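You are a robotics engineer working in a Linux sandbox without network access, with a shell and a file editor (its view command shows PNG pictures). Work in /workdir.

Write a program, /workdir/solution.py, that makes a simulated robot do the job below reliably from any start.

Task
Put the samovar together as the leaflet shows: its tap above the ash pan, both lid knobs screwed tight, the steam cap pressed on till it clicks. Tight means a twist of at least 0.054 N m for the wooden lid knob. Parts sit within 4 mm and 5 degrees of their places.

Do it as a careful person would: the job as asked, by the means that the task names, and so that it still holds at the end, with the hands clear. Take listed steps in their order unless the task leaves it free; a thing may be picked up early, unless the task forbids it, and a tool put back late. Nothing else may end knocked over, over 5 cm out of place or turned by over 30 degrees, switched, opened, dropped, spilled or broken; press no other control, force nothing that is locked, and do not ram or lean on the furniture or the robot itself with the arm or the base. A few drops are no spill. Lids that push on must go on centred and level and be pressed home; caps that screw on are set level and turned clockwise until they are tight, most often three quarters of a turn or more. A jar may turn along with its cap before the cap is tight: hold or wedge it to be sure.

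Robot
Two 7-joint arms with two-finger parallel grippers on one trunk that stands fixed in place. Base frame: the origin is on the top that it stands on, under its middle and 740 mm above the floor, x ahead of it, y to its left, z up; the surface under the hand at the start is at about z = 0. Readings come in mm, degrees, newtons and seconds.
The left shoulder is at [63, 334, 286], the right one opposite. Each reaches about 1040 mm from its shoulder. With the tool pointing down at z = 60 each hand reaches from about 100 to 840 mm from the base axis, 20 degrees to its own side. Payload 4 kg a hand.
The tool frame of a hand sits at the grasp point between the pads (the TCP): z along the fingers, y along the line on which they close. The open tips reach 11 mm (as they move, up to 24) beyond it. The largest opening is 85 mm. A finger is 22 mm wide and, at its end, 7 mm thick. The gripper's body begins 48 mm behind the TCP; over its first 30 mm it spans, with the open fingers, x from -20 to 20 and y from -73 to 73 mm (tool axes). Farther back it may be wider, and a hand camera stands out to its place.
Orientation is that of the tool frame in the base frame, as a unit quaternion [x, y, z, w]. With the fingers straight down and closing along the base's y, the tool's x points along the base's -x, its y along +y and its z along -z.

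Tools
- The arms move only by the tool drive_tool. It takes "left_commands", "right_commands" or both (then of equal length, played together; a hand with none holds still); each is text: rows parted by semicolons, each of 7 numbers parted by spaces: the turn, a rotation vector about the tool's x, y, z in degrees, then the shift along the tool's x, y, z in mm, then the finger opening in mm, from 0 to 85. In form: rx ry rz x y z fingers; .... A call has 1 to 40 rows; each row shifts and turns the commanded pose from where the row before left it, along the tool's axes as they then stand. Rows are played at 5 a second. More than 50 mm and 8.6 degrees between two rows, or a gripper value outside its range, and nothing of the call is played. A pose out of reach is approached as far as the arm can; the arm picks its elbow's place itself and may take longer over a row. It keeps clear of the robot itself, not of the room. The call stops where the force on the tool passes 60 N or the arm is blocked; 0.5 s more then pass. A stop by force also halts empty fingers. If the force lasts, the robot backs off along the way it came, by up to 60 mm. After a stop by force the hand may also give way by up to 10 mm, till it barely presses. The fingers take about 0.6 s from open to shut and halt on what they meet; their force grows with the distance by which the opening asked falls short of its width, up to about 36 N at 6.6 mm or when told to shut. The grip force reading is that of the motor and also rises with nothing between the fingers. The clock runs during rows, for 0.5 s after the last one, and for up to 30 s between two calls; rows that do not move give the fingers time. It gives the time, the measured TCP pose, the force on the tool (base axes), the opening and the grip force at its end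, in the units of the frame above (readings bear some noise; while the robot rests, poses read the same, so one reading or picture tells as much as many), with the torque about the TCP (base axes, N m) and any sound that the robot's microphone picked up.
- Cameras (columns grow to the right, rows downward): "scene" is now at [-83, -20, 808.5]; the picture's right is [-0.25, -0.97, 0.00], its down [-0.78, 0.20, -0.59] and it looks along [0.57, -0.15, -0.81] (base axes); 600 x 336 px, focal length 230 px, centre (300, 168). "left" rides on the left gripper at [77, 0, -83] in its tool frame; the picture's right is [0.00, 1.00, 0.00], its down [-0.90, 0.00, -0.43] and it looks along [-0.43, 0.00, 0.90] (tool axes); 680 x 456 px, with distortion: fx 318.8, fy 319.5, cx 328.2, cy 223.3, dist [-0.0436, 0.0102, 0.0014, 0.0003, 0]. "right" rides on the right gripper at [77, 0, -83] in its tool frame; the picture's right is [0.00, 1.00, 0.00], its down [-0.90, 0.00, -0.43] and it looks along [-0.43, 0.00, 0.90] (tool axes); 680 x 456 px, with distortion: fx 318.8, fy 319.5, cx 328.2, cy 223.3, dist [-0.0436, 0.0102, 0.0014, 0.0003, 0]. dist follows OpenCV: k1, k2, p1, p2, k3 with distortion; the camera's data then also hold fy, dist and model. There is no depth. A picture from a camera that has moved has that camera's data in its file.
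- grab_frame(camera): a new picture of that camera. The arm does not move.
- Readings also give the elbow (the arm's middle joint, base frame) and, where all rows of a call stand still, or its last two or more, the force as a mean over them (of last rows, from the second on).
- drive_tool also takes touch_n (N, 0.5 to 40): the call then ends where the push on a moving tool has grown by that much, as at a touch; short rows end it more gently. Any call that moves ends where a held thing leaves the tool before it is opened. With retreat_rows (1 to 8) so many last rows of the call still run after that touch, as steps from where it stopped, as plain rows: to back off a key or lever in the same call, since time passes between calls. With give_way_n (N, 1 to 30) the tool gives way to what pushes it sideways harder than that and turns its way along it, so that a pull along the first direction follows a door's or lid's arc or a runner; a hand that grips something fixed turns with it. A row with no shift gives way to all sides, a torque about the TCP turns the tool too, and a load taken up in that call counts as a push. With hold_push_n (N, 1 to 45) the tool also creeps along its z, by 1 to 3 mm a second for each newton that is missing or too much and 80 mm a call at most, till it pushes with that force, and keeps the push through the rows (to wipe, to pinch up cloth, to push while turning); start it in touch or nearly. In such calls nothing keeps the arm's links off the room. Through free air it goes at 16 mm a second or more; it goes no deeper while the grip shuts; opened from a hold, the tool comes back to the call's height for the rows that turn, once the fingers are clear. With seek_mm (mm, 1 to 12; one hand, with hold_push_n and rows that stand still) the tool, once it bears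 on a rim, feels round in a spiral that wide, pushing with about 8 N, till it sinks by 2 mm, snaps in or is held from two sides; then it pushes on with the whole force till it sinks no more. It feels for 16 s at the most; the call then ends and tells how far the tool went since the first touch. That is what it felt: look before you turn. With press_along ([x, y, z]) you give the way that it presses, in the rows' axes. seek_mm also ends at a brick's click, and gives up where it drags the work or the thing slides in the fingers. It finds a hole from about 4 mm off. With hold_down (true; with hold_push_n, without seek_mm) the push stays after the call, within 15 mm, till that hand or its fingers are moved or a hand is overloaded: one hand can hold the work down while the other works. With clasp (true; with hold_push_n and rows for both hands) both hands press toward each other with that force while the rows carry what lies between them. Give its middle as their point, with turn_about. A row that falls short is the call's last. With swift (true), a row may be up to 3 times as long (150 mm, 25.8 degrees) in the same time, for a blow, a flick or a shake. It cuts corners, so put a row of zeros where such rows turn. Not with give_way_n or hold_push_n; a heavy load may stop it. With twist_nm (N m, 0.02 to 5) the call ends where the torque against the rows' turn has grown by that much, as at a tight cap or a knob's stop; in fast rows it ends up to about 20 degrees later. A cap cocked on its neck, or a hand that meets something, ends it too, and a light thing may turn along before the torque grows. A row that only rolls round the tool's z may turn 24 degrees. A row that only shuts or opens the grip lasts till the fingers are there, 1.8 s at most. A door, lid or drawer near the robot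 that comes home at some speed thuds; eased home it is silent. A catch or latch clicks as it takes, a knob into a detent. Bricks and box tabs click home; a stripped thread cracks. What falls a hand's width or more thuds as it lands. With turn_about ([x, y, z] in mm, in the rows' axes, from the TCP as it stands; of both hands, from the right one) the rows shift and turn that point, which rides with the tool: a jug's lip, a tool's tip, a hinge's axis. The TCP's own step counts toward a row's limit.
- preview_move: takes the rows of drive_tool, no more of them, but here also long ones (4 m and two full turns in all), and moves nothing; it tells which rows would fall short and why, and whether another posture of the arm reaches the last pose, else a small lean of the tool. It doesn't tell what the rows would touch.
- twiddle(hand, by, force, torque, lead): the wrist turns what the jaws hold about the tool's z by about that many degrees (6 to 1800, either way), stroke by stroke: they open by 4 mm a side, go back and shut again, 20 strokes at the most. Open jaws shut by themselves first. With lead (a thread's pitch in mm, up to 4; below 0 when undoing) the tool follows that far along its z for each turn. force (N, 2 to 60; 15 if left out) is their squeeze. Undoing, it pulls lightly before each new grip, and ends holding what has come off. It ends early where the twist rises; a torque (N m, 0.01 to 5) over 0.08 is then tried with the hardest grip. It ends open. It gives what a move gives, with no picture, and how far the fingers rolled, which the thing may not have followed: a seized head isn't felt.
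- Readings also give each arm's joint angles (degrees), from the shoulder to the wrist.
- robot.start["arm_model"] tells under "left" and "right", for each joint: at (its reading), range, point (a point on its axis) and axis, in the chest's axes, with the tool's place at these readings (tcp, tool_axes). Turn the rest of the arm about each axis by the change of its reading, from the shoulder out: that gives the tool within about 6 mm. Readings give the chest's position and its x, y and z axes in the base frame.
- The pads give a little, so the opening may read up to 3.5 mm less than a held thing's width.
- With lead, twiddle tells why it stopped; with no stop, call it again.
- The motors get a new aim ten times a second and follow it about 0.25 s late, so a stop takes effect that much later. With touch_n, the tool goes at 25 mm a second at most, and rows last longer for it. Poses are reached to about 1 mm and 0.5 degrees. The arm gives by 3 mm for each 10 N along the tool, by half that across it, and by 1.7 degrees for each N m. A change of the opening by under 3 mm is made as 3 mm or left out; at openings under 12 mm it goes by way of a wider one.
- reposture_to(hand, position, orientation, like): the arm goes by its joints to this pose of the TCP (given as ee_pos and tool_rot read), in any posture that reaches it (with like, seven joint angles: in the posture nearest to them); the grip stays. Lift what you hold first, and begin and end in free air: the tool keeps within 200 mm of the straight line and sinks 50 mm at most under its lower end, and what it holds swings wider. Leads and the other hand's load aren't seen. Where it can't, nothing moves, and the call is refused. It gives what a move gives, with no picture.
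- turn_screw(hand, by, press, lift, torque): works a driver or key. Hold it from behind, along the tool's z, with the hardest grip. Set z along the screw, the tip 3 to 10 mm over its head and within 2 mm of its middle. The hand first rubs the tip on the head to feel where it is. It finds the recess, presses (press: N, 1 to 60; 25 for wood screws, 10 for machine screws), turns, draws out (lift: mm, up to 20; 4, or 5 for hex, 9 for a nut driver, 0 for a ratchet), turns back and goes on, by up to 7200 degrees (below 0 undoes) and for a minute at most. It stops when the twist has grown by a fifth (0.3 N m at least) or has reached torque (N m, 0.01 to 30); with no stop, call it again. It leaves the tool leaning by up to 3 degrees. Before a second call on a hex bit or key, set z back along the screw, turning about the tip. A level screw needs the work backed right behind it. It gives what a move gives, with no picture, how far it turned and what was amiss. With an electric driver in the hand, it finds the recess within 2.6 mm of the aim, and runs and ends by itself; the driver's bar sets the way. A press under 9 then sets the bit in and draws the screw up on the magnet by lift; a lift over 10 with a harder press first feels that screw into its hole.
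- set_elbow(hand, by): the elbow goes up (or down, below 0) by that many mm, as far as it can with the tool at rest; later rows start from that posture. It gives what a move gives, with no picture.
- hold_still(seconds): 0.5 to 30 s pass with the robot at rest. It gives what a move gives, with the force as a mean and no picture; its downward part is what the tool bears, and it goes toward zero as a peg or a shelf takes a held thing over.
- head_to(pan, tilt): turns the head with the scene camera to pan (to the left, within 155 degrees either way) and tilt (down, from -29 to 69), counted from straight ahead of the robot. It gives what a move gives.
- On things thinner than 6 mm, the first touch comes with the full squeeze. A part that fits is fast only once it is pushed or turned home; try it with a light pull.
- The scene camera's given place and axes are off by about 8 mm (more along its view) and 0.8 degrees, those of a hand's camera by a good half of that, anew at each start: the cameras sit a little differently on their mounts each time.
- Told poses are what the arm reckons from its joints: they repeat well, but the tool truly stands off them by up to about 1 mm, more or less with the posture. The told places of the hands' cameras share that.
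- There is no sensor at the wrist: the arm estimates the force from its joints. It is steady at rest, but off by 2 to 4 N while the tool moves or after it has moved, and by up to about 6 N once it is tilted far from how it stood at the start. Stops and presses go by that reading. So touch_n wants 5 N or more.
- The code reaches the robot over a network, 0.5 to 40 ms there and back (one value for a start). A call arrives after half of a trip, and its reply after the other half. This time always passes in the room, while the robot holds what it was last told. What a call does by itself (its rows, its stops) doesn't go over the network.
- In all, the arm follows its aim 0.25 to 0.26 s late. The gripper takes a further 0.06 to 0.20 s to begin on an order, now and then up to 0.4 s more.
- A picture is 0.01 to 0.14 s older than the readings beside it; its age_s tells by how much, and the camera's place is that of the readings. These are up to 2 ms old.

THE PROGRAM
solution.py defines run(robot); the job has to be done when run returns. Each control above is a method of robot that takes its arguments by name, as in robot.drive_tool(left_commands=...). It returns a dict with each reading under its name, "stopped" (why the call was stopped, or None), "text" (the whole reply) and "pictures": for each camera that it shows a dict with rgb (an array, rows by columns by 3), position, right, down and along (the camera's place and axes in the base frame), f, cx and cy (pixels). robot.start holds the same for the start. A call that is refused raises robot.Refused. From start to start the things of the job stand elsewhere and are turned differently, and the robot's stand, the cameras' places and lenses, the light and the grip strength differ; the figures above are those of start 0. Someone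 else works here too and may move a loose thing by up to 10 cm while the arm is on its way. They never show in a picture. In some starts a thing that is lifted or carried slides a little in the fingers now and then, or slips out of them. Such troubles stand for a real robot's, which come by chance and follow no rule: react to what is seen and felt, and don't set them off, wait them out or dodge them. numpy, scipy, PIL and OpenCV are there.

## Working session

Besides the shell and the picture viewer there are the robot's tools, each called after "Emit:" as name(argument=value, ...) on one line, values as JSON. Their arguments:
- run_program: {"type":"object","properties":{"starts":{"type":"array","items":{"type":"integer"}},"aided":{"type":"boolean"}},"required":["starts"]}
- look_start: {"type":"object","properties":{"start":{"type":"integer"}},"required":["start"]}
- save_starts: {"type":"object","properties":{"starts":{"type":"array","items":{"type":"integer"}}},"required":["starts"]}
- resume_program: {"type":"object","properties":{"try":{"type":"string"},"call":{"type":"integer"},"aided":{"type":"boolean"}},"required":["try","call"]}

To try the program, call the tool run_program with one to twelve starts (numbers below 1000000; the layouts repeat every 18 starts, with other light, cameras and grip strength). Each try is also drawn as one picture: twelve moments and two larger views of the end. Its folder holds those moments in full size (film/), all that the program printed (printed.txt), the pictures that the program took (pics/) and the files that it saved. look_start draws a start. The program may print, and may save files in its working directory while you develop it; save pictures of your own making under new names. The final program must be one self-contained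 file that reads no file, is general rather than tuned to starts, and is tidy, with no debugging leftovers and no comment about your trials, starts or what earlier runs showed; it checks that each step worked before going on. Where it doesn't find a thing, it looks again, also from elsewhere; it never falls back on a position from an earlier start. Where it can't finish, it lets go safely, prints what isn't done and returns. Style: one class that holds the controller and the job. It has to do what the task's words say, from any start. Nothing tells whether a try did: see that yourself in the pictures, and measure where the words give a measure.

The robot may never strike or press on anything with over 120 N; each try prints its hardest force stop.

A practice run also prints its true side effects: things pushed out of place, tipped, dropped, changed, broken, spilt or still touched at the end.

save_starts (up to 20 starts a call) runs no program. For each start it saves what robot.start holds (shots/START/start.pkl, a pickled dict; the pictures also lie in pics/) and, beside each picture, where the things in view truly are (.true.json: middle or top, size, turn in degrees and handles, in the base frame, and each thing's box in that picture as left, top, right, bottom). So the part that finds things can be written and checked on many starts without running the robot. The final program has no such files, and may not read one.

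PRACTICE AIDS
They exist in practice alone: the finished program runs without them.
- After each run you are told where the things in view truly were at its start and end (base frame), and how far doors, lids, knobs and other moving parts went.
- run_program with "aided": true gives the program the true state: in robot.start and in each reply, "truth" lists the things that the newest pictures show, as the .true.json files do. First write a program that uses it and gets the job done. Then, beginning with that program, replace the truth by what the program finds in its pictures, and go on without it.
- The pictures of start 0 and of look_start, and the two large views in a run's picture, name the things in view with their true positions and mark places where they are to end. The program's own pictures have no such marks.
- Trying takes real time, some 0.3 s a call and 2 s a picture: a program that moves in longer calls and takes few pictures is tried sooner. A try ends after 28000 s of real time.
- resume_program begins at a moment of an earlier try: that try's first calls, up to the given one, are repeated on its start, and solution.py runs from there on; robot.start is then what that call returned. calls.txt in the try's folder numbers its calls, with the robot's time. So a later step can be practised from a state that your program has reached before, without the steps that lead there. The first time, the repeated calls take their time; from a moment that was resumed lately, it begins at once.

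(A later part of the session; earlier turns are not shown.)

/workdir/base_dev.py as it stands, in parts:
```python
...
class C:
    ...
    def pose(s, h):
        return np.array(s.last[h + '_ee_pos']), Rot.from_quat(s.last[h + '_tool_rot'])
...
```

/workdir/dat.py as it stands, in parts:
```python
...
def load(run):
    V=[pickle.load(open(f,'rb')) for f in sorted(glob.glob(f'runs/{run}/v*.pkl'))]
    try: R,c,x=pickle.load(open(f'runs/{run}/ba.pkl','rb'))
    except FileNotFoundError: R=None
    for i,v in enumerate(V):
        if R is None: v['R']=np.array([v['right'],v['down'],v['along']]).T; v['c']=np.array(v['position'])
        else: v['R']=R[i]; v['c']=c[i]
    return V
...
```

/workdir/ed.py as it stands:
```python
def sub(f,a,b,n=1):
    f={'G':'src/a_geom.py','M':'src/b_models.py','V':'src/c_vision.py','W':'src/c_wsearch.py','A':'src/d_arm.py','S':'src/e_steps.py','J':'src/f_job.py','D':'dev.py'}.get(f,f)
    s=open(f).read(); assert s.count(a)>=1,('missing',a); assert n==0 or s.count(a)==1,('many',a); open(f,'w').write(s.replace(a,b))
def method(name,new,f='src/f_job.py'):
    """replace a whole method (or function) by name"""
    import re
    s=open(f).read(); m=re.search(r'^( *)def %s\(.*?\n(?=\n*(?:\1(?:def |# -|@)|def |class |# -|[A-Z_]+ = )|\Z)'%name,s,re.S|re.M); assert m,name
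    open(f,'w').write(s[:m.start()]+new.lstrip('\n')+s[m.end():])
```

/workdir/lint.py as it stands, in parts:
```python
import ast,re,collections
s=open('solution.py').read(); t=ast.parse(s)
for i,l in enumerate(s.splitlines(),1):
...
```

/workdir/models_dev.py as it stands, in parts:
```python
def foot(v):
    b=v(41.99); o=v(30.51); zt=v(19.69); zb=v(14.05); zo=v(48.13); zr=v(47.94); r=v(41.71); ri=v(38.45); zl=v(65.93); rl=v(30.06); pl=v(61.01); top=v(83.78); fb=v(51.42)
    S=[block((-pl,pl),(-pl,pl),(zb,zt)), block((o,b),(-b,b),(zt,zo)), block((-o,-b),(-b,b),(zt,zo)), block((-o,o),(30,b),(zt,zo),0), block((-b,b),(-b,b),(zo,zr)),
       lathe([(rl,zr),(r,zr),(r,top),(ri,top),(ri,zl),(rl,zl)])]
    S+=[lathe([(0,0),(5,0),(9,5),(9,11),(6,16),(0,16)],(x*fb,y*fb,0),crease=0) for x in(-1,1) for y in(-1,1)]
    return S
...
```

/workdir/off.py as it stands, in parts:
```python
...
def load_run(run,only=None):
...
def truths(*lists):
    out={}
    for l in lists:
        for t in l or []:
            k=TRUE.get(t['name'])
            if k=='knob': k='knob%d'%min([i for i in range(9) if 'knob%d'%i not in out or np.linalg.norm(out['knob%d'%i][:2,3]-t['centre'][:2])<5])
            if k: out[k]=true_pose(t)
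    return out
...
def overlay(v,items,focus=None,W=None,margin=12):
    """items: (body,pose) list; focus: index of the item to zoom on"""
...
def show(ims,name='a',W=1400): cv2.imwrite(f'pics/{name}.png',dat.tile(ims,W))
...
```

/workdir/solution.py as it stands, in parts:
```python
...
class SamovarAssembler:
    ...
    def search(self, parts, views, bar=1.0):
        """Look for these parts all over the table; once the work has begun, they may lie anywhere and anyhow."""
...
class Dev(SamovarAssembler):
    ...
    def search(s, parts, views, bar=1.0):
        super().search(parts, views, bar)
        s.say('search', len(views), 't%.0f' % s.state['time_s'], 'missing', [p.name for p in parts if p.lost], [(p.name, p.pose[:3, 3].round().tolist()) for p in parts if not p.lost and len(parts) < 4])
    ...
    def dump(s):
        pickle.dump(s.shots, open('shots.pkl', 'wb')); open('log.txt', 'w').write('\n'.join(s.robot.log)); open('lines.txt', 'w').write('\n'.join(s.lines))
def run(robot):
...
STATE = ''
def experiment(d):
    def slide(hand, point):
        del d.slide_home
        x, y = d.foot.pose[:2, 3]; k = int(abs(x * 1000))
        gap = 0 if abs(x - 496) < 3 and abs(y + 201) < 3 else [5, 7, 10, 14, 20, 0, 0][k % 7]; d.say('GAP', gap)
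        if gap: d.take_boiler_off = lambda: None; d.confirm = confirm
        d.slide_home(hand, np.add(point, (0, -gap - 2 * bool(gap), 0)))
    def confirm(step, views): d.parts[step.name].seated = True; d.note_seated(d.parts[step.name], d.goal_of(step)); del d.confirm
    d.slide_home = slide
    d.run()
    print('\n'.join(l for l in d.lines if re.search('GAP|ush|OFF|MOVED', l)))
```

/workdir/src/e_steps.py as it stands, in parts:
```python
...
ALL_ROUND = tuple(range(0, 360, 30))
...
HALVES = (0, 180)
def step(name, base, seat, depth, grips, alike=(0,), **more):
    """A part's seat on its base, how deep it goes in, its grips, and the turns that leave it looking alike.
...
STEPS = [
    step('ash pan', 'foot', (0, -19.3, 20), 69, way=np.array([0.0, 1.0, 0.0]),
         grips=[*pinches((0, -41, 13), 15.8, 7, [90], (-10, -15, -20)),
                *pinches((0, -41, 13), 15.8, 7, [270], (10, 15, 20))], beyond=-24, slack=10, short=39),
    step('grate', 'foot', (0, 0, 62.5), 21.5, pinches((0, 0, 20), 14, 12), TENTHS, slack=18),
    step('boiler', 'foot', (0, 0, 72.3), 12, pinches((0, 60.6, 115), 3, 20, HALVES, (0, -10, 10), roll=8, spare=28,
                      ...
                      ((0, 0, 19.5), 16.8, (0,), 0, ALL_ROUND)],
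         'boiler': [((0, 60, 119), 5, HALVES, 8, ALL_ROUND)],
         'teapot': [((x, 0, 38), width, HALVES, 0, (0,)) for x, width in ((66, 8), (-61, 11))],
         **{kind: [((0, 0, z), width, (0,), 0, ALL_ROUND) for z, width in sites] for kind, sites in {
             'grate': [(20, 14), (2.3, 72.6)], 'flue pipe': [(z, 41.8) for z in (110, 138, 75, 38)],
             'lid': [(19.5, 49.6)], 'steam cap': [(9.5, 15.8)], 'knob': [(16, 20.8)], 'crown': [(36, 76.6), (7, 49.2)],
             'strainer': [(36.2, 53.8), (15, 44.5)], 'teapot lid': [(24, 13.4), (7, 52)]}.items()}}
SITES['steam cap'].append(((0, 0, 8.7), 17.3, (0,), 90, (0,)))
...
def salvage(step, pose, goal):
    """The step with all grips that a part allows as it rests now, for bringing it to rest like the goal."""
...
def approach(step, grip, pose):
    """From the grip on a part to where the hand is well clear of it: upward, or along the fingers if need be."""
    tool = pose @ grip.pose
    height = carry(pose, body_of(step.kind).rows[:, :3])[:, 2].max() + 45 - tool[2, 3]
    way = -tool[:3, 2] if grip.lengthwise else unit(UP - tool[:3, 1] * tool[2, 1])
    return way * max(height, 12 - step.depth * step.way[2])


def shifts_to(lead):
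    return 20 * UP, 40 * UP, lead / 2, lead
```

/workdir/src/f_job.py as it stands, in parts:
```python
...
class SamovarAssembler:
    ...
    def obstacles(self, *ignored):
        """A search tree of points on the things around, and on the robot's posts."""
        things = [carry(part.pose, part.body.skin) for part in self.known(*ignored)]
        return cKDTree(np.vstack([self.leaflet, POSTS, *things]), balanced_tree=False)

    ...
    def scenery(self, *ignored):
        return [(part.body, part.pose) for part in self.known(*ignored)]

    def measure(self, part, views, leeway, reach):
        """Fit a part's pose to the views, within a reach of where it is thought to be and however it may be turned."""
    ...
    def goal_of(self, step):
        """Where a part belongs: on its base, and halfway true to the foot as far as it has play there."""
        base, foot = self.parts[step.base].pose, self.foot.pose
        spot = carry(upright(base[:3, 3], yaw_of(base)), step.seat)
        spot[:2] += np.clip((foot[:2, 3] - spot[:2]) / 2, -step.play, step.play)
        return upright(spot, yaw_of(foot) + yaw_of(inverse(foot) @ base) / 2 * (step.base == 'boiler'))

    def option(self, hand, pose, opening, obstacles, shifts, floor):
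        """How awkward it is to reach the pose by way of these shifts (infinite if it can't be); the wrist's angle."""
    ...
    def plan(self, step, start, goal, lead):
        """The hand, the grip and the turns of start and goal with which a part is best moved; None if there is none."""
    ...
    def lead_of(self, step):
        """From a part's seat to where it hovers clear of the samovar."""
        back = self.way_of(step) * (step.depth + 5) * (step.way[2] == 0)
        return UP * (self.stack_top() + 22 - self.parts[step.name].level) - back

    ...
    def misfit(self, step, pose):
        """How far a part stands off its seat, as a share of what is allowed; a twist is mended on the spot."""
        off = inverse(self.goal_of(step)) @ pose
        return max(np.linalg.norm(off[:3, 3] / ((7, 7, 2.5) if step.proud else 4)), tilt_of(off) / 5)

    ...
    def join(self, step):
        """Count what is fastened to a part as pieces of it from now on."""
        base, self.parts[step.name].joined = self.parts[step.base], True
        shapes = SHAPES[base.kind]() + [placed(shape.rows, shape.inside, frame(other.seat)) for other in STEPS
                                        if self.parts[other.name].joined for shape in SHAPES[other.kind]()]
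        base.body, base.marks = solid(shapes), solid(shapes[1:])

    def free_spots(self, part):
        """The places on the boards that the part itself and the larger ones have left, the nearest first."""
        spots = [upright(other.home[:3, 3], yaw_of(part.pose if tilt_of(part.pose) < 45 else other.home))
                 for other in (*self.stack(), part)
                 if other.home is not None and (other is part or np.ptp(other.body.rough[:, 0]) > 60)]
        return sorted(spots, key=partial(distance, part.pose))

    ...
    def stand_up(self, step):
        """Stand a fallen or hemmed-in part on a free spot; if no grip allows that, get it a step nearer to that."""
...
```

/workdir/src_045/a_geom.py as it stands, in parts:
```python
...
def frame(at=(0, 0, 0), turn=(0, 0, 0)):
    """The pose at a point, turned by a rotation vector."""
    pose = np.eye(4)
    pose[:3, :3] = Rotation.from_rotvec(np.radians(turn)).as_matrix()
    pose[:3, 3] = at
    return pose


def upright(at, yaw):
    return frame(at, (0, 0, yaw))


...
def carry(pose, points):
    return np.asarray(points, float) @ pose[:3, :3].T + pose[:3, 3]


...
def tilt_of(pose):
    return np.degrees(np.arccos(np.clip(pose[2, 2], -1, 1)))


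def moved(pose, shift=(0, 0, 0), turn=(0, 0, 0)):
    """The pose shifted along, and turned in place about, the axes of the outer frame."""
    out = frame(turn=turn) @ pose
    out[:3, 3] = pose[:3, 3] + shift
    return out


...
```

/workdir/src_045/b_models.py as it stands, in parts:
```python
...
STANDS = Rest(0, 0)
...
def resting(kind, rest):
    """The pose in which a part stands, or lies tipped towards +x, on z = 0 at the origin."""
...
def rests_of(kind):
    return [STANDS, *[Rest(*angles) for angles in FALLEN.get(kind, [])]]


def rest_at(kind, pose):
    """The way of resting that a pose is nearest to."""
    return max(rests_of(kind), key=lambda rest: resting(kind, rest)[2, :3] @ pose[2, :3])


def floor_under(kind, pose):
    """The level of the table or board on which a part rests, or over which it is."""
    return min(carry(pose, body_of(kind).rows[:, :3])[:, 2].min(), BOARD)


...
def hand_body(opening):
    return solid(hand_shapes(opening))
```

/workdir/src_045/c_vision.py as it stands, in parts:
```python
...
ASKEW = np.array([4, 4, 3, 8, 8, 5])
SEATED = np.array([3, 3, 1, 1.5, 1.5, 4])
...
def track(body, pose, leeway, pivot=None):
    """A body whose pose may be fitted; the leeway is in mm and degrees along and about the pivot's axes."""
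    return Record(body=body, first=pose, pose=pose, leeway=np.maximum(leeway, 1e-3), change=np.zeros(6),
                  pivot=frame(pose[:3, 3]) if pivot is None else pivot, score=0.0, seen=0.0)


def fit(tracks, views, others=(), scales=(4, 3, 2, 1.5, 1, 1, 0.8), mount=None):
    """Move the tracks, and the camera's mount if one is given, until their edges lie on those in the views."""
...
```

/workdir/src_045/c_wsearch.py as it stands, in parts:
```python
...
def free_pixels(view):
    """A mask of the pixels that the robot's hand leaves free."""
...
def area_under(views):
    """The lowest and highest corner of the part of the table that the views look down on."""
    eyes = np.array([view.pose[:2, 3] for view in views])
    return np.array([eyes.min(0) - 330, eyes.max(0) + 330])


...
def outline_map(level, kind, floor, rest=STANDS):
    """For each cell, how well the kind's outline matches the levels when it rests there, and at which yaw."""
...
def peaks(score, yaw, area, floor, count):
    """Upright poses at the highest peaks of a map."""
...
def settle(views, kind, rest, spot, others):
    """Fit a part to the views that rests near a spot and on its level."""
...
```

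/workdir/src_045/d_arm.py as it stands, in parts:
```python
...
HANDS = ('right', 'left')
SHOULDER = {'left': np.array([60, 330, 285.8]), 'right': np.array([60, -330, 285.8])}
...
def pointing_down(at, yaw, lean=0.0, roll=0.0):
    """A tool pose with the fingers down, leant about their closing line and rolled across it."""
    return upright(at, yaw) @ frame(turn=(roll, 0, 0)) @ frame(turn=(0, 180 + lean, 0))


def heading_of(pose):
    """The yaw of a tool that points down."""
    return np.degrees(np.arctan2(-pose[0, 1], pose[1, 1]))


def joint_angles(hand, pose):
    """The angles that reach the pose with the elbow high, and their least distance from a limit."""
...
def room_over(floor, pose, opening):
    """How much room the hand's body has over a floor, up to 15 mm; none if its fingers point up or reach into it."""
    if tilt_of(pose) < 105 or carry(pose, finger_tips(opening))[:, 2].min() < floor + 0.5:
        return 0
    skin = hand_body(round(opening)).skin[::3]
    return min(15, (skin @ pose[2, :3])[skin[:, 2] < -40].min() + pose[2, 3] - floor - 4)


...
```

```bash
cd /workdir && cat off.py | cut -c1-220; sed -n '/^def level_edges/,/^def leaflet/p' src/c_wsearch.py; grep -n "^def rest_at" -A32 src/b_models.py; grep -n "^STANDING\|^ON_ITS\|^SEATED\|^LOOSELY\|^ASKEW\|^SLIDING\|^FINE" src/*.py
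```

```text
"""offline helpers: from off import *"""
import glob,json,pickle,time,re
for f in sorted(glob.glob('src/*.py')): exec(open(f).read())
STATE=''; exec(open('dev.py').read().split('class Spy')[0])
import dat
np.set_printoptions(precision=2,suppress=True,linewidth=200)
def mount_of(c): return frame(c[:3],c[3:])
def load_run(run,only=None):
    shots=pickle.load(open(f'runs/{run}/shots.pkl','rb'))
    files=sorted([f for f in glob.glob(f'runs/{run}/pics/*.png') if not f.split('/')[-1].startswith('000_') and 'scene' not in f],key=lambda f:int(f.split('/')[-1].split('_')[0])); files=files[:len(shots)] if shots[0]['n
    V={}
    for s,f in zip(shots,files):
        if only is not None and s['n'] not in only: continue
        p=json.load(open(f[:-4]+'.json')); p['position']=carry(s['tool'],CAMERA); p['rgb']=cv2.imread(f)[...,::-1]
        v=make_view(p,mount_of(s['mount'])); v.hand=s['hand']; v.tool=s['tool']; v.screens=[(hand_body(round(s['w'])),s['tool'])]; v.s=s; v.n=s['n']; V[s['n']]=v
    return V
def truths(*lists):
    out={}
    for l in lists:
        for t in l or []:
            k=TRUE.get(t['name'])
            if k=='knob': k='knob%d'%min([i for i in range(9) if 'knob%d'%i not in out or np.linalg.norm(out['knob%d'%i][:2,3]-t['centre'][:2])<5])
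            if k: out[k]=true_pose(t)
    return out
def kind_of(k): return 'knob' if 'knob' in k else k
def overlay(v,items,focus=None,W=None,margin=12):
    """items: (body,pose) list; focus: index of the item to zoom on"""
    P=[]
    for i,(b,T) in enumerate(items):
        idx,w=shown_edges(v,b,T,[x for j,x in enumerate(items) if j!=i]); P.append((project(v,carry(T,b.rows[idx,:3])),w))
    lo,hi,k=np.zeros(2),v.size-1.,1
    if focus is not None and len(P[focus][0]): lo=P[focus][0].min(0)-margin; hi=P[focus][0].max(0)+margin
    if W: k=W/(hi-lo).max()
    im=cv2.warpAffine(v.rgb[...,::-1].copy(),np.array([[-k,0,hi[0]*k],[0,-k,hi[1]*k]]),tuple(((hi-lo)*k).astype(int).tolist()),flags=cv2.INTER_CUBIC)
    for px,w in P:
        for p,ww in zip((hi-px)*k,w): cv2.circle(im,tuple(np.round(p*8).astype(int).tolist()),7,(255,0,255) if ww==1 else (255,255,0),-1,cv2.LINE_AA,3)
    cv2.putText(im,str(getattr(v,'n','')),(2,12),0,.45,(0,0,255)); return im
def show(ims,name='a',W=1400): cv2.imwrite(f'pics/{name}.png',dat.tile(ims,W))
STARTS=(0,2,5,6,8,10,11,16,21,23,35,41)
def survey_of(st):
    V=[];ts=[]
    for f in sorted(glob.glob(f'runs/008_start{st}/v*.pkl')):
        p=pickle.load(open(f,'rb')); ts+=p['truth']
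        if 'p' in p:
            T=frame(p['p'],Rotation.from_quat(p['q']).as_rotvec(degrees=True)); p['position']=carry(T,CAMERA)
        v=make_view(p); v.hand=p['hand']; v.n=len(V)
        if 'p' in p: v.tool=T; v.screens=[(hand_body(85),T)]
        V.append(v)
    return V,truths(ts)
def level_edges(views, area, height):
    """A level plane in 2 mm cells: how well (in per cent) the views show an edge there in each of 8 directions."""
    count = ((area[1] - area[0]) // 2).astype(int)
    sums = np.zeros((3, *count[::-1]), np.float32)
    for view in views:
        below = view.pose[:2, 3] - area[0]
        low, high = (np.clip((below + side * 330) // 2, 0, count).astype(int) for side in (-1, 1))
        if (high - low).min() < 3:
            continue
        lines = [area[0, i] + 2.0 * np.arange(low[i], high[i]) for i in (0, 1)]
        grid = np.stack(np.meshgrid(*lines, [height]), -1)[:, :, 0].astype(np.float32)
        pixels = project(view, grid)
        nearness = np.maximum(1 - ((grid[..., :2] - area[0] - below) ** 2).sum(-1) / 330 ** 2, 0)
        weight = sample(view.free, pixels) * in_picture(view, pixels) * nearness
        lab = sample(view.lab, pixels)
        dx, dy = cv2.Sobel(lab, -1, 1, 0, scale=1 / 8), cv2.Sobel(lab, -1, 0, 1, scale=1 / 8)
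        xx, xy, yy = (np.einsum('ijk,ijk->ij', a, b) for a, b in ((dx, dx), (dx, dy), (dy, dy)))
        sums[:, low[1]:high[1], low[0]:high[0]] += [(yy - xx) * weight / (xx + yy + 30),
                                                    -2 * xy * weight / (xx + yy + 30), weight]
    even, odd = sums[:2] / (sums[2] + 0.6)
    return [(100 * np.maximum(np.cos(angle) * even + np.sin(angle) * odd, -0.3)).astype(np.int8)
            for angle in np.arange(8, dtype=np.float32) * np.pi / 4]


def outline_map(level, kind, floor, rest=STANDS):
    """For each cell, how well the kind's outline matches the levels when it rests there, and at which yaw."""
    outline = outline_of(kind, rest)
    edges = [level(height) for height in np.round((outline[:, 2] + floor) / 4) * 4]
    depth, width = edges[0][0].shape
    best, best_yaw = np.zeros((2, depth, width), np.int16)
    rim = int(np.linalg.norm(outline[:, :2], axis=1).max() / 2) + 1
    for yaw in YAWS.get(kind, [0]) if rest == STANDS else range(0, 360, int(np.clip(100 / rim, 3, 10))):
        rows = carry(upright((0, 0, 0), yaw), outline.reshape(-1, 2, 3))
        places = np.round(rows[:, 0, :2] / 2).astype(int) + rim
        ways = np.round(np.arctan2(rows[:, 1, 1], rows[:, 1, 0]) * 8 / np.pi).astype(int) % 8
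        match = np.zeros((depth, width), np.int16)
        for (x, y), way, edge in zip(places, ways, edges):
            match[rim:-rim, rim:-rim] += edge[way][y:y + depth - 2 * rim, x:x + width - 2 * rim]
        best_yaw[match > best] = yaw
        best = np.maximum(best, match)
    return best / np.float32(100 * len(edges)), best_yaw


def peaks(score, yaw, area, floor, count):
    """Upright poses at the highest peaks of a map."""
    score = score.copy()
    for _ in range(count):
        row, column = np.unravel_index(score.argmax(), score.shape)
        yield upright((*(area[0] + 2 * np.array([column, row])), floor), yaw[row, column]), score[row, column]
        cv2.circle(score, (int(column), int(row)), 9, -1, -1)


def settle(views, kind, rest, spot, others):
    """Fit a part to the views that rests near a spot and on its level."""
    lying = resting(kind, rest)
    for scales in ((3, 2, 1.5), (1.5, 1, 1)):
        found = fit([track(body_of(kind), spot @ lying, ON_ITS_LEVEL, spot)], views, others, scales)
        moved_to = found.pose @ inverse(lying)
        spot = upright((*moved_to[:2, 3], spot[2, 3]), yaw_of(moved_to))
        found.pose, lying = spot @ lying, inverse(spot) @ facing(views, kind, spot @ lying)
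    return found


def is_plain(found):
    """Whether a fit is so good, over so many edges, that no other need be tried."""
    return found.score > 0.52 and found.seen > 600


def middle_of(part):
    """The spot on which a part rests."""
    return (part.pose @ inverse(resting(part.kind, rest_at(part.kind, part.pose))))[:2, 3]


def misses_at(part, pose):
    """How often the part was vainly sought at a place."""
    return sum(np.linalg.norm(pose[:2, 3] - decoy) < 12 for decoy in part.decoys)


def rough_place(views, kind):
    """Where a large round part stands, from views whose camera may be off by a centimetre."""
    total, area, slack = 0, area_under(views), cv2.getStructuringElement(cv2.MORPH_ELLIPSE, (11, 11))
    for view in views:
        score, yaw = outline_map(lru_cache(maxsize=None)(partial(level_edges, [view], area)), kind, BOARD)
        total = total + cv2.GaussianBlur(cv2.dilate(score, slack), (0, 0), 2) ** 3
    return next(peaks(total, yaw, area, BOARD, 1))[0]


def feature_points(views):
    """Points in the room at which printed or patterned marks show in two views."""
    finder, found = cv2.SIFT_create(1200), []
    for view in views:
        marks, looks = finder.detectAndCompute(view.rgb, view.free)
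        if len(marks) > 1:
            lens = np.array([[view.focal[0], 0, view.centre[0]], [0, view.focal[1], view.centre[1]], [0, 0, 1]])
            flat = cv2.undistortPoints(cv2.KeyPoint_convert(marks)[:, None], lens, view.dist)[:, 0]
            found.append((view.pose[:3, 3], unit(np.c_[flat, np.ones(len(flat))] @ view.pose[:3, :3].T), looks))
    points = [np.zeros((0, 3))]
    for (eye, rays, looks), (other_eye, other_rays, other_looks) in combinations(found, 2):
        pairs = np.array([(a.queryIdx, a.trainIdx) for a, b in cv2.BFMatcher().knnMatch(looks, other_looks, 2)
                          if a.distance < 0.75 * b.distance], int).reshape(-1, 2)
        first, second = rays[pairs[:, 0]], other_rays[pairs[:, 1]]
        normal = np.cross(first, second)
        reach = (np.cross(other_eye - eye, second) * normal).sum(1) / np.maximum((normal ** 2).sum(1), 1e-9)
        sound = (np.abs(unit(normal) @ (other_eye - eye)) < 1.5) & (np.linalg.norm(normal, axis=1) > 0.08)
        points.append((eye + reach[:, None] * first)[sound & (reach > 120)])
    return np.vstack(points)


def leaflet_face(views):
165:def rest_at(kind, pose):
166-    """The way of resting that a pose is nearest to."""
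167-    return max(rests_of(kind), key=lambda rest: resting(kind, rest)[2, :3] @ pose[2, :3])
168-
169-
170-def floor_under(kind, pose):
171-    """The level of the table or board on which a part rests, or over which it is."""
172-    return min(carry(pose, body_of(kind).rows[:, :3])[:, 2].min(), BOARD)
173-
174-
175-@lru_cache(maxsize=12)
176-def hand_body(opening):
177-    return solid(hand_shapes(opening))
src/c_vision.py:7:STANDING = np.array([5, 5, 1, 0, 0, 5])
src/c_vision.py:8:ON_ITS_LEVEL = np.array([5, 5, 0.3, 0, 0, 5])
src/c_vision.py:9:ASKEW = np.array([4, 4, 3, 8, 8, 5])
src/c_vision.py:10:SEATED = np.array([3, 3, 1, 1.5, 1.5, 4])
src/c_vision.py:11:LOOSELY_SEATED = np.array([3, 3, 3, 4.5, 4.5, 4])
src/c_vision.py:12:SLIDING = np.array([0.5, 0.3, 2, 1, 3, 0.7])
src/c_vision.py:13:FINE = (2, 1.5, 1, 1, 0.8)
```

```bash
cd /workdir && cat >> off.py <<'EOF'
def asm_at(run,n):
    """an offline assembler as it was at the last shot up to call n"""
    import types
    shots=[s for s in pickle.load(open(f'runs/{run}/shots.pkl','rb')) if s['n']<=n]; s=shots[-1]
    f=[f for f in sorted(glob.glob(f'runs/{run}/state*.pkl')) if int(f[-7:-4])<=n][-1]; d=pickle.load(open(f,'rb'))
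    st={}
    for h in HANDS:
        T=s['tool'] if s['hand']==h else pointing_down((300,540*np.sign(SHOULDER[h][1]),380),180)
        st.update({h+'_ee_pos':T[:3,3],h+'_tool_rot':Rotation.from_matrix(T[:3,:3]).as_quat(),h+'_joint angles':list(joint_angles(h,T)[0]),h+'_width':85.})
    a=SamovarAssembler(types.SimpleNamespace(start=st,Refused=KeyError)); a.leaflet=d['leaflet']; a.started=a.front_known=True
    for h,m in d['mounts'].items(): vars(a.mounts[h]).update(m)
    for k,p in d['parts'].items():
        vars(a.parts[k]).update(p); q=a.parts[k]; q.lost=s['poses'][k] is None; q.seated=k in s['seated']; q.joined=False
        if not q.lost: q.pose=s['poses'][k]
    for x in STEPS:
        if x.name in s['joined']: a.join(x)
    a.truth=s['truth']; return a
EOF
cat > t50.py <<'EOF'
from off import *
run='049_start341'; V=load_run(run,range(473,850)); a=asm_at(run,460); T=truths(*[v.s['truth'] for v in V.values()][:4])
for v in V.values(): v.free=free_pixels(v)
vs=list(V.values())
print([(v.n,v.pose[:3,3].round()) for v in vs[:8]])
for p in a.parts.values():
    if p.seated and not p.joined: p.lost=True
for name in ('lid','boiler','foot'):
    part=a.parts[name]
    for views in (vs[:4],vs[:8],vs[:16]):
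        area=area_under(views); level=lru_cache(maxsize=None)(partial(level_edges,views,area))
        pk=list(peaks(*outline_map(level,name,part.level),area,part.level,6))
        f=settle(views,name,STANDS,T[name],a.scenery())
        print(name,len(views),'true',T[name][:2,3],'peaks',[(s[:2,3].round().tolist(),round(float(m),2)) for s,m in pk[:3]],'fit at truth %.2f/%d'%(f.score,f.seen))
EOF
python t50.py 2>&1 | cut -c1-260
```

```text
[(477, array([ 465., -253.,  415.])), (479, array([ 568., -214.,  415.])), (481, array([ 530., -113.,  415.])), (483, array([ 427., -151.,  415.])), (486, array([ 304., -192.,  415.])), (488, array([ 406., -154.,  415.])), (490, array([ 444., -256.,  416.])), 
lid 4 true [ 498. -182.] peaks [([499.0, -183.0], 0.38), ([501.0, -69.0], 0.14), ([487.0, -213.0], 0.12)] fit at truth 0.43/1497
lid 8 true [ 498. -182.] peaks [([498.0, -182.0], 0.38), ([488.0, -222.0], 0.12), ([458.0, -192.0], 0.11)] fit at truth 0.43/2645
lid 16 true [ 498. -182.] peaks [([498.0, -183.0], 0.42), ([462.0, -191.0], 0.11), ([460.0, -173.0], 0.11)] fit at truth 0.42/4394
boiler 4 true [ 497.59 -179.72] peaks [([497.0, -181.0], 0.21), ([479.0, -207.0], 0.12), ([547.0, -33.0], 0.12)] fit at truth 0.40/2401
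boiler 8 true [ 497.59 -179.72] peaks [([496.0, -182.0], 0.23), ([476.0, -196.0], 0.11), ([534.0, -32.0], 0.11)] fit at truth 0.38/4175
boiler 16 true [ 497.59 -179.72] peaks [([496.0, -181.0], 0.26), ([548.0, -31.0], 0.13), ([512.0, -193.0], 0.11)] fit at truth 0.40/7320
foot 4 true [ 499. -180.] peaks [([549.0, -15.0], 0.13), ([555.0, -35.0], 0.13), ([567.0, -231.0], 0.12)] fit at truth 0.16/1776
foot 8 true [ 499. -180.] peaks [([416.0, -350.0], 0.14), ([540.0, -12.0], 0.13), ([408.0, -6.0], 0.12)] fit at truth 0.19/3278
foot 16 true [ 499. -180.] peaks [([418.0, -547.0], 0.17), ([416.0, -349.0], 0.16), ([552.0, -13.0], 0.15)] fit at truth 0.19/5697
```

```bash
cd /workdir && cat > t51.py <<'EOF'
from off import *
run='049_start320'; a=asm_at(run,273); st=STEPS[5]; part=a.parts['lid']
t=[t for t in a.truth if t['name']=='boiler lid'][0]; print(t)
V=load_run(run,range(260,274)); vs=list(V.values())
part.pose=fit([track(part.body,part.pose,ASKEW,frame(carry(part.pose,part.body.rough.mean(0))))],vs,a.scenery(part),(3,3,2,2,1.5,1.5,1,1,.8)).pose
print(part.pose, tilt_of(part.pose), rest_at('lid',part.pose))
print('normal plan',a.plan(st,part.pose,a.goal_of(st),a.lead_of(st)))
s=salvage(st,part.pose,part.home); print(len(s.grips),'salvage grips')
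obs=a.obstacles(part)
for g in st.grips+s.grips:
    P=part.pose@g.pose; ab=approach(st,g,part.pose); rooms=[obs.query(carry(moved(P,sh),hand_body(round(g.opening)).skin[::3]))[0].min() for sh in (0,*shifts_to(ab))]
    if min(rooms)>1.0: print('lean %.0f yaw %.0f'%(180-tilt_of(P),heading_of(P)),np.array(rooms),'over',room_over(floor_under('lid',part.pose),P,g.opening),[a.option(h,P,g.opening,obs,shifts_to(ab),5)[0] for h in HANDS])
print([ (sp[:3,3], obs.query(carry(sp,part.body.rough))[0].min()) for sp in a.free_spots(part)])
show([overlay(v,[(part.body,part.pose)]+a.scenery(part),0,600,60) for v in vs[-2:]])
EOF
python t51.py 2>&1 | cut -c1-420
```

```text
{'name': 'boiler lid', 'centre': [443.0, -89.0, 25.0], 'size': [124.0, 124.0, 22.0], 'yaw': 82.0, 'tilt': 7, 'foot_top_z': [5.0, 45.0]}
[[  0.15  -0.99   0.01 443.35]
 [  0.98   0.15   0.09 -90.54]
 [ -0.09  -0.01   1.    11.16]
 [  0.     0.     0.     1.  ]] 5.179771407317698 Rest(spin=0, tilt=0)
normal plan None
8 salvage grips
[(array([435.31,  14.45,   8.  ]), np.float64(41.994461567361455)), (array([ 431.89, -430.47,    8.  ]), np.float64(114.13771457895832))]
```

View /workdir/pics/a.png

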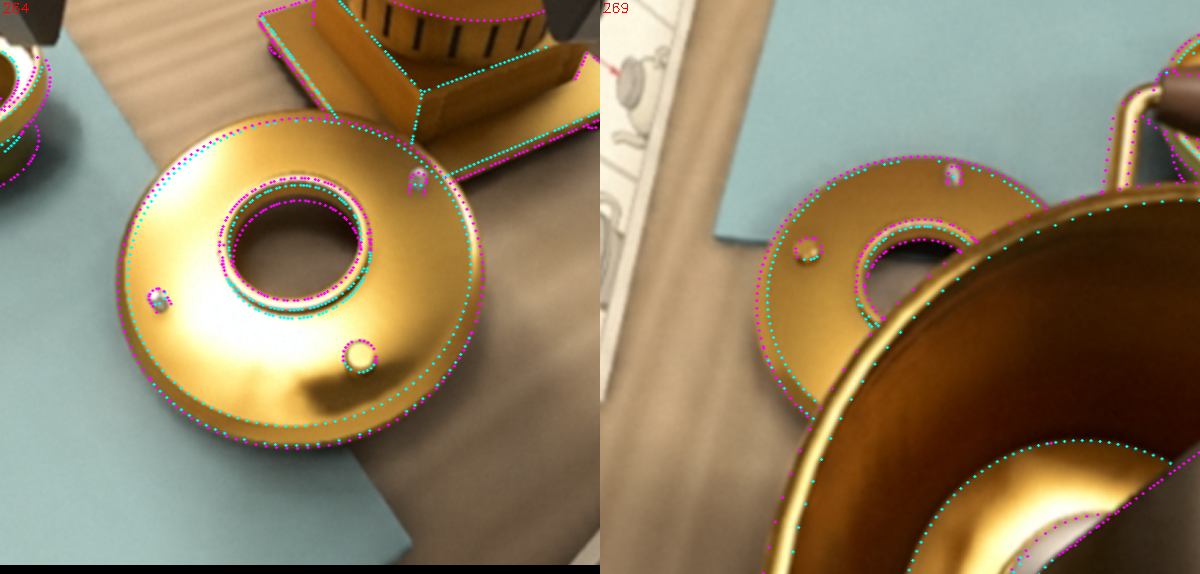

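```bash
cd /workdir && sed -n '/^def .*lid\|^SHAPES/,/^Rest/p' src/b_models.py | grep -n -i -A4 "'lid'" | head -14; grep -n "def rests_of" -A4 src/b_models.py; nproc
cat > t52.py <<'EOF'
"""share of landing poses near the samovar for which stand_up has a plan"""
from off import *
import sys
from multiprocessing import Pool
run='049_start343'
ns=[int(f[-7:-4]) for f in sorted(glob.glob(f'runs/{run}/state*.pkl'))]
def base(name):
    for n in ns:
        d=pickle.load(open(f'runs/{run}/state{n:03d}.pkl','rb'))
        if [s.name for s in STEPS if not d['parts'][s.name]['done']][:1]==[name]: return asm_at(run,n)
def trial(arg):
    name,seed=arg; rng=np.random.default_rng(seed); a=base(name); st=[s for s in STEPS if s.name==name][0]; part=a.parts[name]
    obs=a.obstacles(part); c=a.foot.pose[:2,3]; home=part.pose[:2,3]; b=np.arctan2(*(home-c)[::-1])
    rests=rests_of(part.kind)
    for _ in range(300):
        r=rng.uniform(55,190); t=b+rng.uniform(-1.3,1.3); rest=rests[0] if name=='lid' else rests[rng.integers(len(rests))]
        P=upright((*(c+r*np.array([np.cos(t),np.sin(t)])),8 if abs(r*np.sin(t))>110 else 0),rng.uniform(0,360))@resting(part.kind,rest)
        if obs.query(carry(P,part.body.skin))[0].min()>2: break
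    part.pose=P
    class Moved(Exception): pass
    def mv(spot,plan): raise Moved(plan.step.name)
    a.move_to=mv
    try:
        if rest==STANDS and a.plan(st,P,a.goal_of(st),a.lead_of(st)): return name,r,1
        a.stand_up(st)
    except Moved as m: return name,r,int(str(m)==name)
    except DeadEnd: return name,r,0
if __name__=='__main__':
    names=sys.argv[2:] or [s.name for s in STEPS if s.name!='right knob']; N=int(sys.argv[1])
    with Pool(4) as p: R=p.map(trial,[(n,i) for n in names for i in range(N)],1)
    for n in names:
        print(n.ljust(11),' '.join('%d-%d: %d/%d'%(lo,hi,sum(x[2] for x in R if x[0]==n and lo<=x[1]<hi),sum(1 for x in R if x[0]==n and lo<=x[1]<hi)) for lo,hi in ((55,90),(90,120),(120,150),(150,190))))
EOF
time OMP_NUM_THREADS=1 OPENBLAS_NUM_THREADS=1 timeout 550 python t52.py 24
```

```text
24:    'lid': lid_shapes, 'teapot': teapot_shapes,
25-    'flue pipe': turned((18.4, 0), (20.9, 0), (20.9, 13), (26, 13), (26, 17), (20.9, 17), (20.9, 149.8),
26-                        (18.4, 149.8)),
27-    'steam cap': turned((0, 0), (7.9, 0), (7.9, 13.2), (3.3, 17.3), (0, 17.3), crease=0),
28-    'knob': turned((0, 0), (7.2, 0), (10.4, 10), (10.4, 21.5), (6.8, 25.6), (0, 25.6), crease=0),
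161:def rests_of(kind):
162-    return [STANDS, *[Rest(*angles) for angles in FALLEN.get(kind, [])]]
163-
164-
165-def rest_at(kind, pose):
2
ash pan     55-90: 3/3 90-120: 6/6 120-150: 7/7 150-190: 7/8
grate       55-90: 0/0 90-120: 5/5 120-150: 10/10 150-190: 9/9
boiler      55-90: 0/0 90-120: 0/0 120-150: 6/8 150-190: 8/16
tap plug    55-90: 0/2 90-120: 2/6 120-150: 8/8 150-190: 8/8
flue pipe   55-90: 0/0 90-120: 3/3 120-150: 10/10 150-190: 11/11
lid         55-90: 0/0 90-120: 0/1 120-150: 6/8 150-190: 15/15
steam cap   55-90: 0/3 90-120: 4/5 120-150: 9/9 150-190: 6/7
left knob   55-90: 0/1 90-120: 5/6 120-150: 7/9 150-190: 6/8
crown       55-90: 0/0 90-120: 3/3 120-150: 12/12 150-190: 9/9
teapot      55-90: 0/0 90-120: 1/1 120-150: 6/11 150-190: 6/12
strainer    55-90: 0/0 90-120: 5/5 120-150: 11/11 150-190: 8/8
teapot lid  55-90: 1/1 90-120: 6/6 120-150: 9/9 150-190: 8/8
real	2m52.707s
user	5m35.831s
sys	0m0.351s
```

```bash
cd /workdir && python - <<'EOF'
import glob,re,collections
C=collections.defaultdict(list); N=0
for f in sorted(glob.glob('runs/*/lines.txt')):
    src=open(f.replace('lines.txt','solution.py')).read(); e=src[src.rfind('def experiment'):]
    if 'd.run()' not in e: continue
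    L=open(f).read().split('\n'); N+=1
    for i,l in enumerate(L):
        if 'SETBACK' in l and 'slipped' in l:
            name=re.search(r'SETBACK (.*) it slipped',l)[1]; ex=next((x for x in L[i:i+25] if ' examine ' in x),'')
            m=re.search(r'now (\d+)',ex); C[name].append((m[1] if m else '?')+('T' if 'thud' in L[i-1] else ''))
print(N,'runs')
for k,v in C.items(): print(k,v)
C=collections.Counter()
for f in glob.glob('runs/0[34][15]*/printed.txt'):
    C.update(re.findall(r'with the (.*): it slipped',open(f).read()))
print(C)
EOF
grep -n "^def lid_shapes" -A8 src/b_models.py;  grep -n "^def teapot_shapes" -A14 src/b_models.py
```

```text
87 runs
ash pan ['?', '?', '?', '?', '?', '0', '0']
grate ['?', '?', '?', '0', '0', '0', '0']
lid ['?T', '?', '0', '0T', '0T', '13T']
boiler ['?']
strainer ['78T', '?T']
right knob ['90T']
flue pipe ['0', '?', '92', '92']
tap plug ['78', '78']
Counter({'grate': 3, 'flue pipe': 2, 'ash pan': 2, 'tap plug': 2, 'lid': 1})
53:def lid_shapes():
54-    return [lathe([(54, 0), (56.5, 0), (56.5, 6), (61.3, 6), (61.3, 9.1), (57, 12.5), (24.8, 12.5), (24.8, 18.6),
55-                   (21.7, 18.6), (21.7, 9), (54, 9)]),
56-            lathe([(0, 12), (4.7, 12), (4.7, 19), (0, 19)], (0, 44, 0)),
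57-            *[lathe([(0, 12), (2.6, 12), (2.6, 21), (0, 21)], (x, 0, 0)) for x in (-47, 47)]]
58-
59-
60-def teapot_shapes():
61-    return [lathe([(0, 0), (32, 0), (32, 7), (38, 15), (42.5, 25), (44.3, 35), (43.5, 45), (40.2, 51), (36.2, 56),
60:def teapot_shapes():
61-    return [lathe([(0, 0), (32, 0), (32, 7), (38, 15), (42.5, 25), (44.3, 35), (43.5, 45), (40.2, 51), (36.2, 56),
62-                   (28, 62.5), (26.5, 65.6), (24.3, 65.6), (24.3, 62), (39, 45), (39, 22), (27, 5), (0, 5)],
63-                  crease=0.15),
64-            *rod((36, 0, 52, 4), (61, 0, 54.4, 4), (69, 0, 47.2, 4), (68.7, 0, 32.5, 4), (62.8, 0, 25.3, 4),
65-                 (40, 0, 21.2, 4)),
66-            *rod((-41, 0, 26, 7.5), (-56.5, 0, 29.9, 6), (-60.4, 0, 40, 5.2), (-63.5, 0, 51.2, 4.4),
67-                 (-72.8, 0, 60.2, 3.8))]
68-
69-
70-def turned(*profile, crease=0.3):
71-    return lambda: [lathe(profile, crease=crease)]
72-
73-
74-SHAPES = {
```

```bash
cd /workdir && cat > t53.py <<'EOF'
from off import *
for run in sorted(glob.glob('runs/049*')):
    run=run[5:]; L=open(f'runs/{run}/lines.txt').read().split('\n')
    ns=[int(l.split()[0]) for l in L if ' confirm lid ' in l]
    if not ns: continue
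    a=asm_at(run,ns[0]); v=load_run(run,[ns[0]]).get(ns[0])
    if v is None: print(run,'no view'); continue
    v.free=free_pixels(v); T=truths(v.s['truth']); lid=a.parts['lid']; lid.pose=T['lid']; lid.seated=True; p=a.parts['flue pipe']
    f=a.measure(p,[v],SEATED,1.5); print(run,'%.2f/%d'%(f.score,f.seen),f.sure,'misfit %.2f'%a.misfit(STEPS[4],f.pose))
EOF
python t53.py
cat > e7.py <<'EOF'
from ed import *
sub('S', """         'boiler': [((0, 60, 119), 5, HALVES, 8, ALL_ROUND)],
""", """         'boiler': [((0, 60, 119), 5, HALVES, 8, ALL_ROUND)],
         'lid': [((0, 0, 19.5), 49.6, (0,), 0, ALL_ROUND), ((0, 21.7, 19.5), 6, HALVES, 0, ALL_ROUND)],
""")
sub('S', """             'lid': [(19.5, 49.6)], 'steam cap': [(9.5, 15.8)], 'knob': [(16, 20.8)], 'crown': [(36, 76.6), (7, 49.2)],
""", """             'steam cap': [(9.5, 15.8)], 'knob': [(16, 20.8)], 'crown': [(36, 76.6), (7, 49.2)],
""")
EOF
PYTHONPATH=. python e7.py; python t51.py 2>&1 | cut -c1-200 | tail -12;  OMP_NUM_THREADS=1 python t52.py 60 lid
```

```text
049_start340 0.72/111 True misfit 0.24
049_start341 0.23/126 False misfit 0.59
049_start342 0.77/115 True misfit 0.59
049_start343 0.82/110 True misfit 0.62
049_start344 0.76/112 True misfit 0.74
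049_start345 0.76/109 True misfit 0.51
049_start346 0.65/114 True misfit 0.12
049_start347 0.65/106 True misfit 0.39
049_start348 0.83/112 True misfit 0.41
049_start349 0.83/108 True misfit 0.33
049_start350 0.81/112 True misfit 0.56
[[  0.15  -0.99   0.01 443.35]
 [  0.98   0.15   0.09 -90.54]
 [ -0.09  -0.01   1.    11.16]
 [  0.     0.     0.     1.  ]] 5.179771407317698 Rest(spin=0, tilt=0)
normal plan None
26 salvage grips
lean 5 yaw -69 [12.33 12.28 13.18 12.75 15.06] over 15 [np.float64(4.856554200402522), np.float64(5.327993979691356)]
lean 5 yaw 22 [16.6  15.5   9.45 17.66  9.95] over 15 [np.float64(6.9195401461005845), np.float64(5.830909403120302)]
lean 5 yaw -158 [16.7  15.26  9.45 17.53 10.05] over 15 [np.float64(5.830909403120312), np.float64(5.830909403120312)]
lean 5 yaw 52 [17.75 17.38  8.52 18.48  3.95] over 15 [np.float64(12.558203181465684), np.float64(11.735476236311273)]
lean 5 yaw -128 [17.14 16.77  8.91 17.92  4.53] over 15 [np.float64(10.43351587645898), np.float64(10.43351587645898)]
[(array([435.31,  14.45,   8.  ]), np.float64(41.994461567361455)), (array([ 431.89, -430.47,    8.  ]), np.float64(114.13771457895832))]
lid         55-90: 0/0 90-120: 1/2 120-150: 18/18 150-190: 40/40
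```

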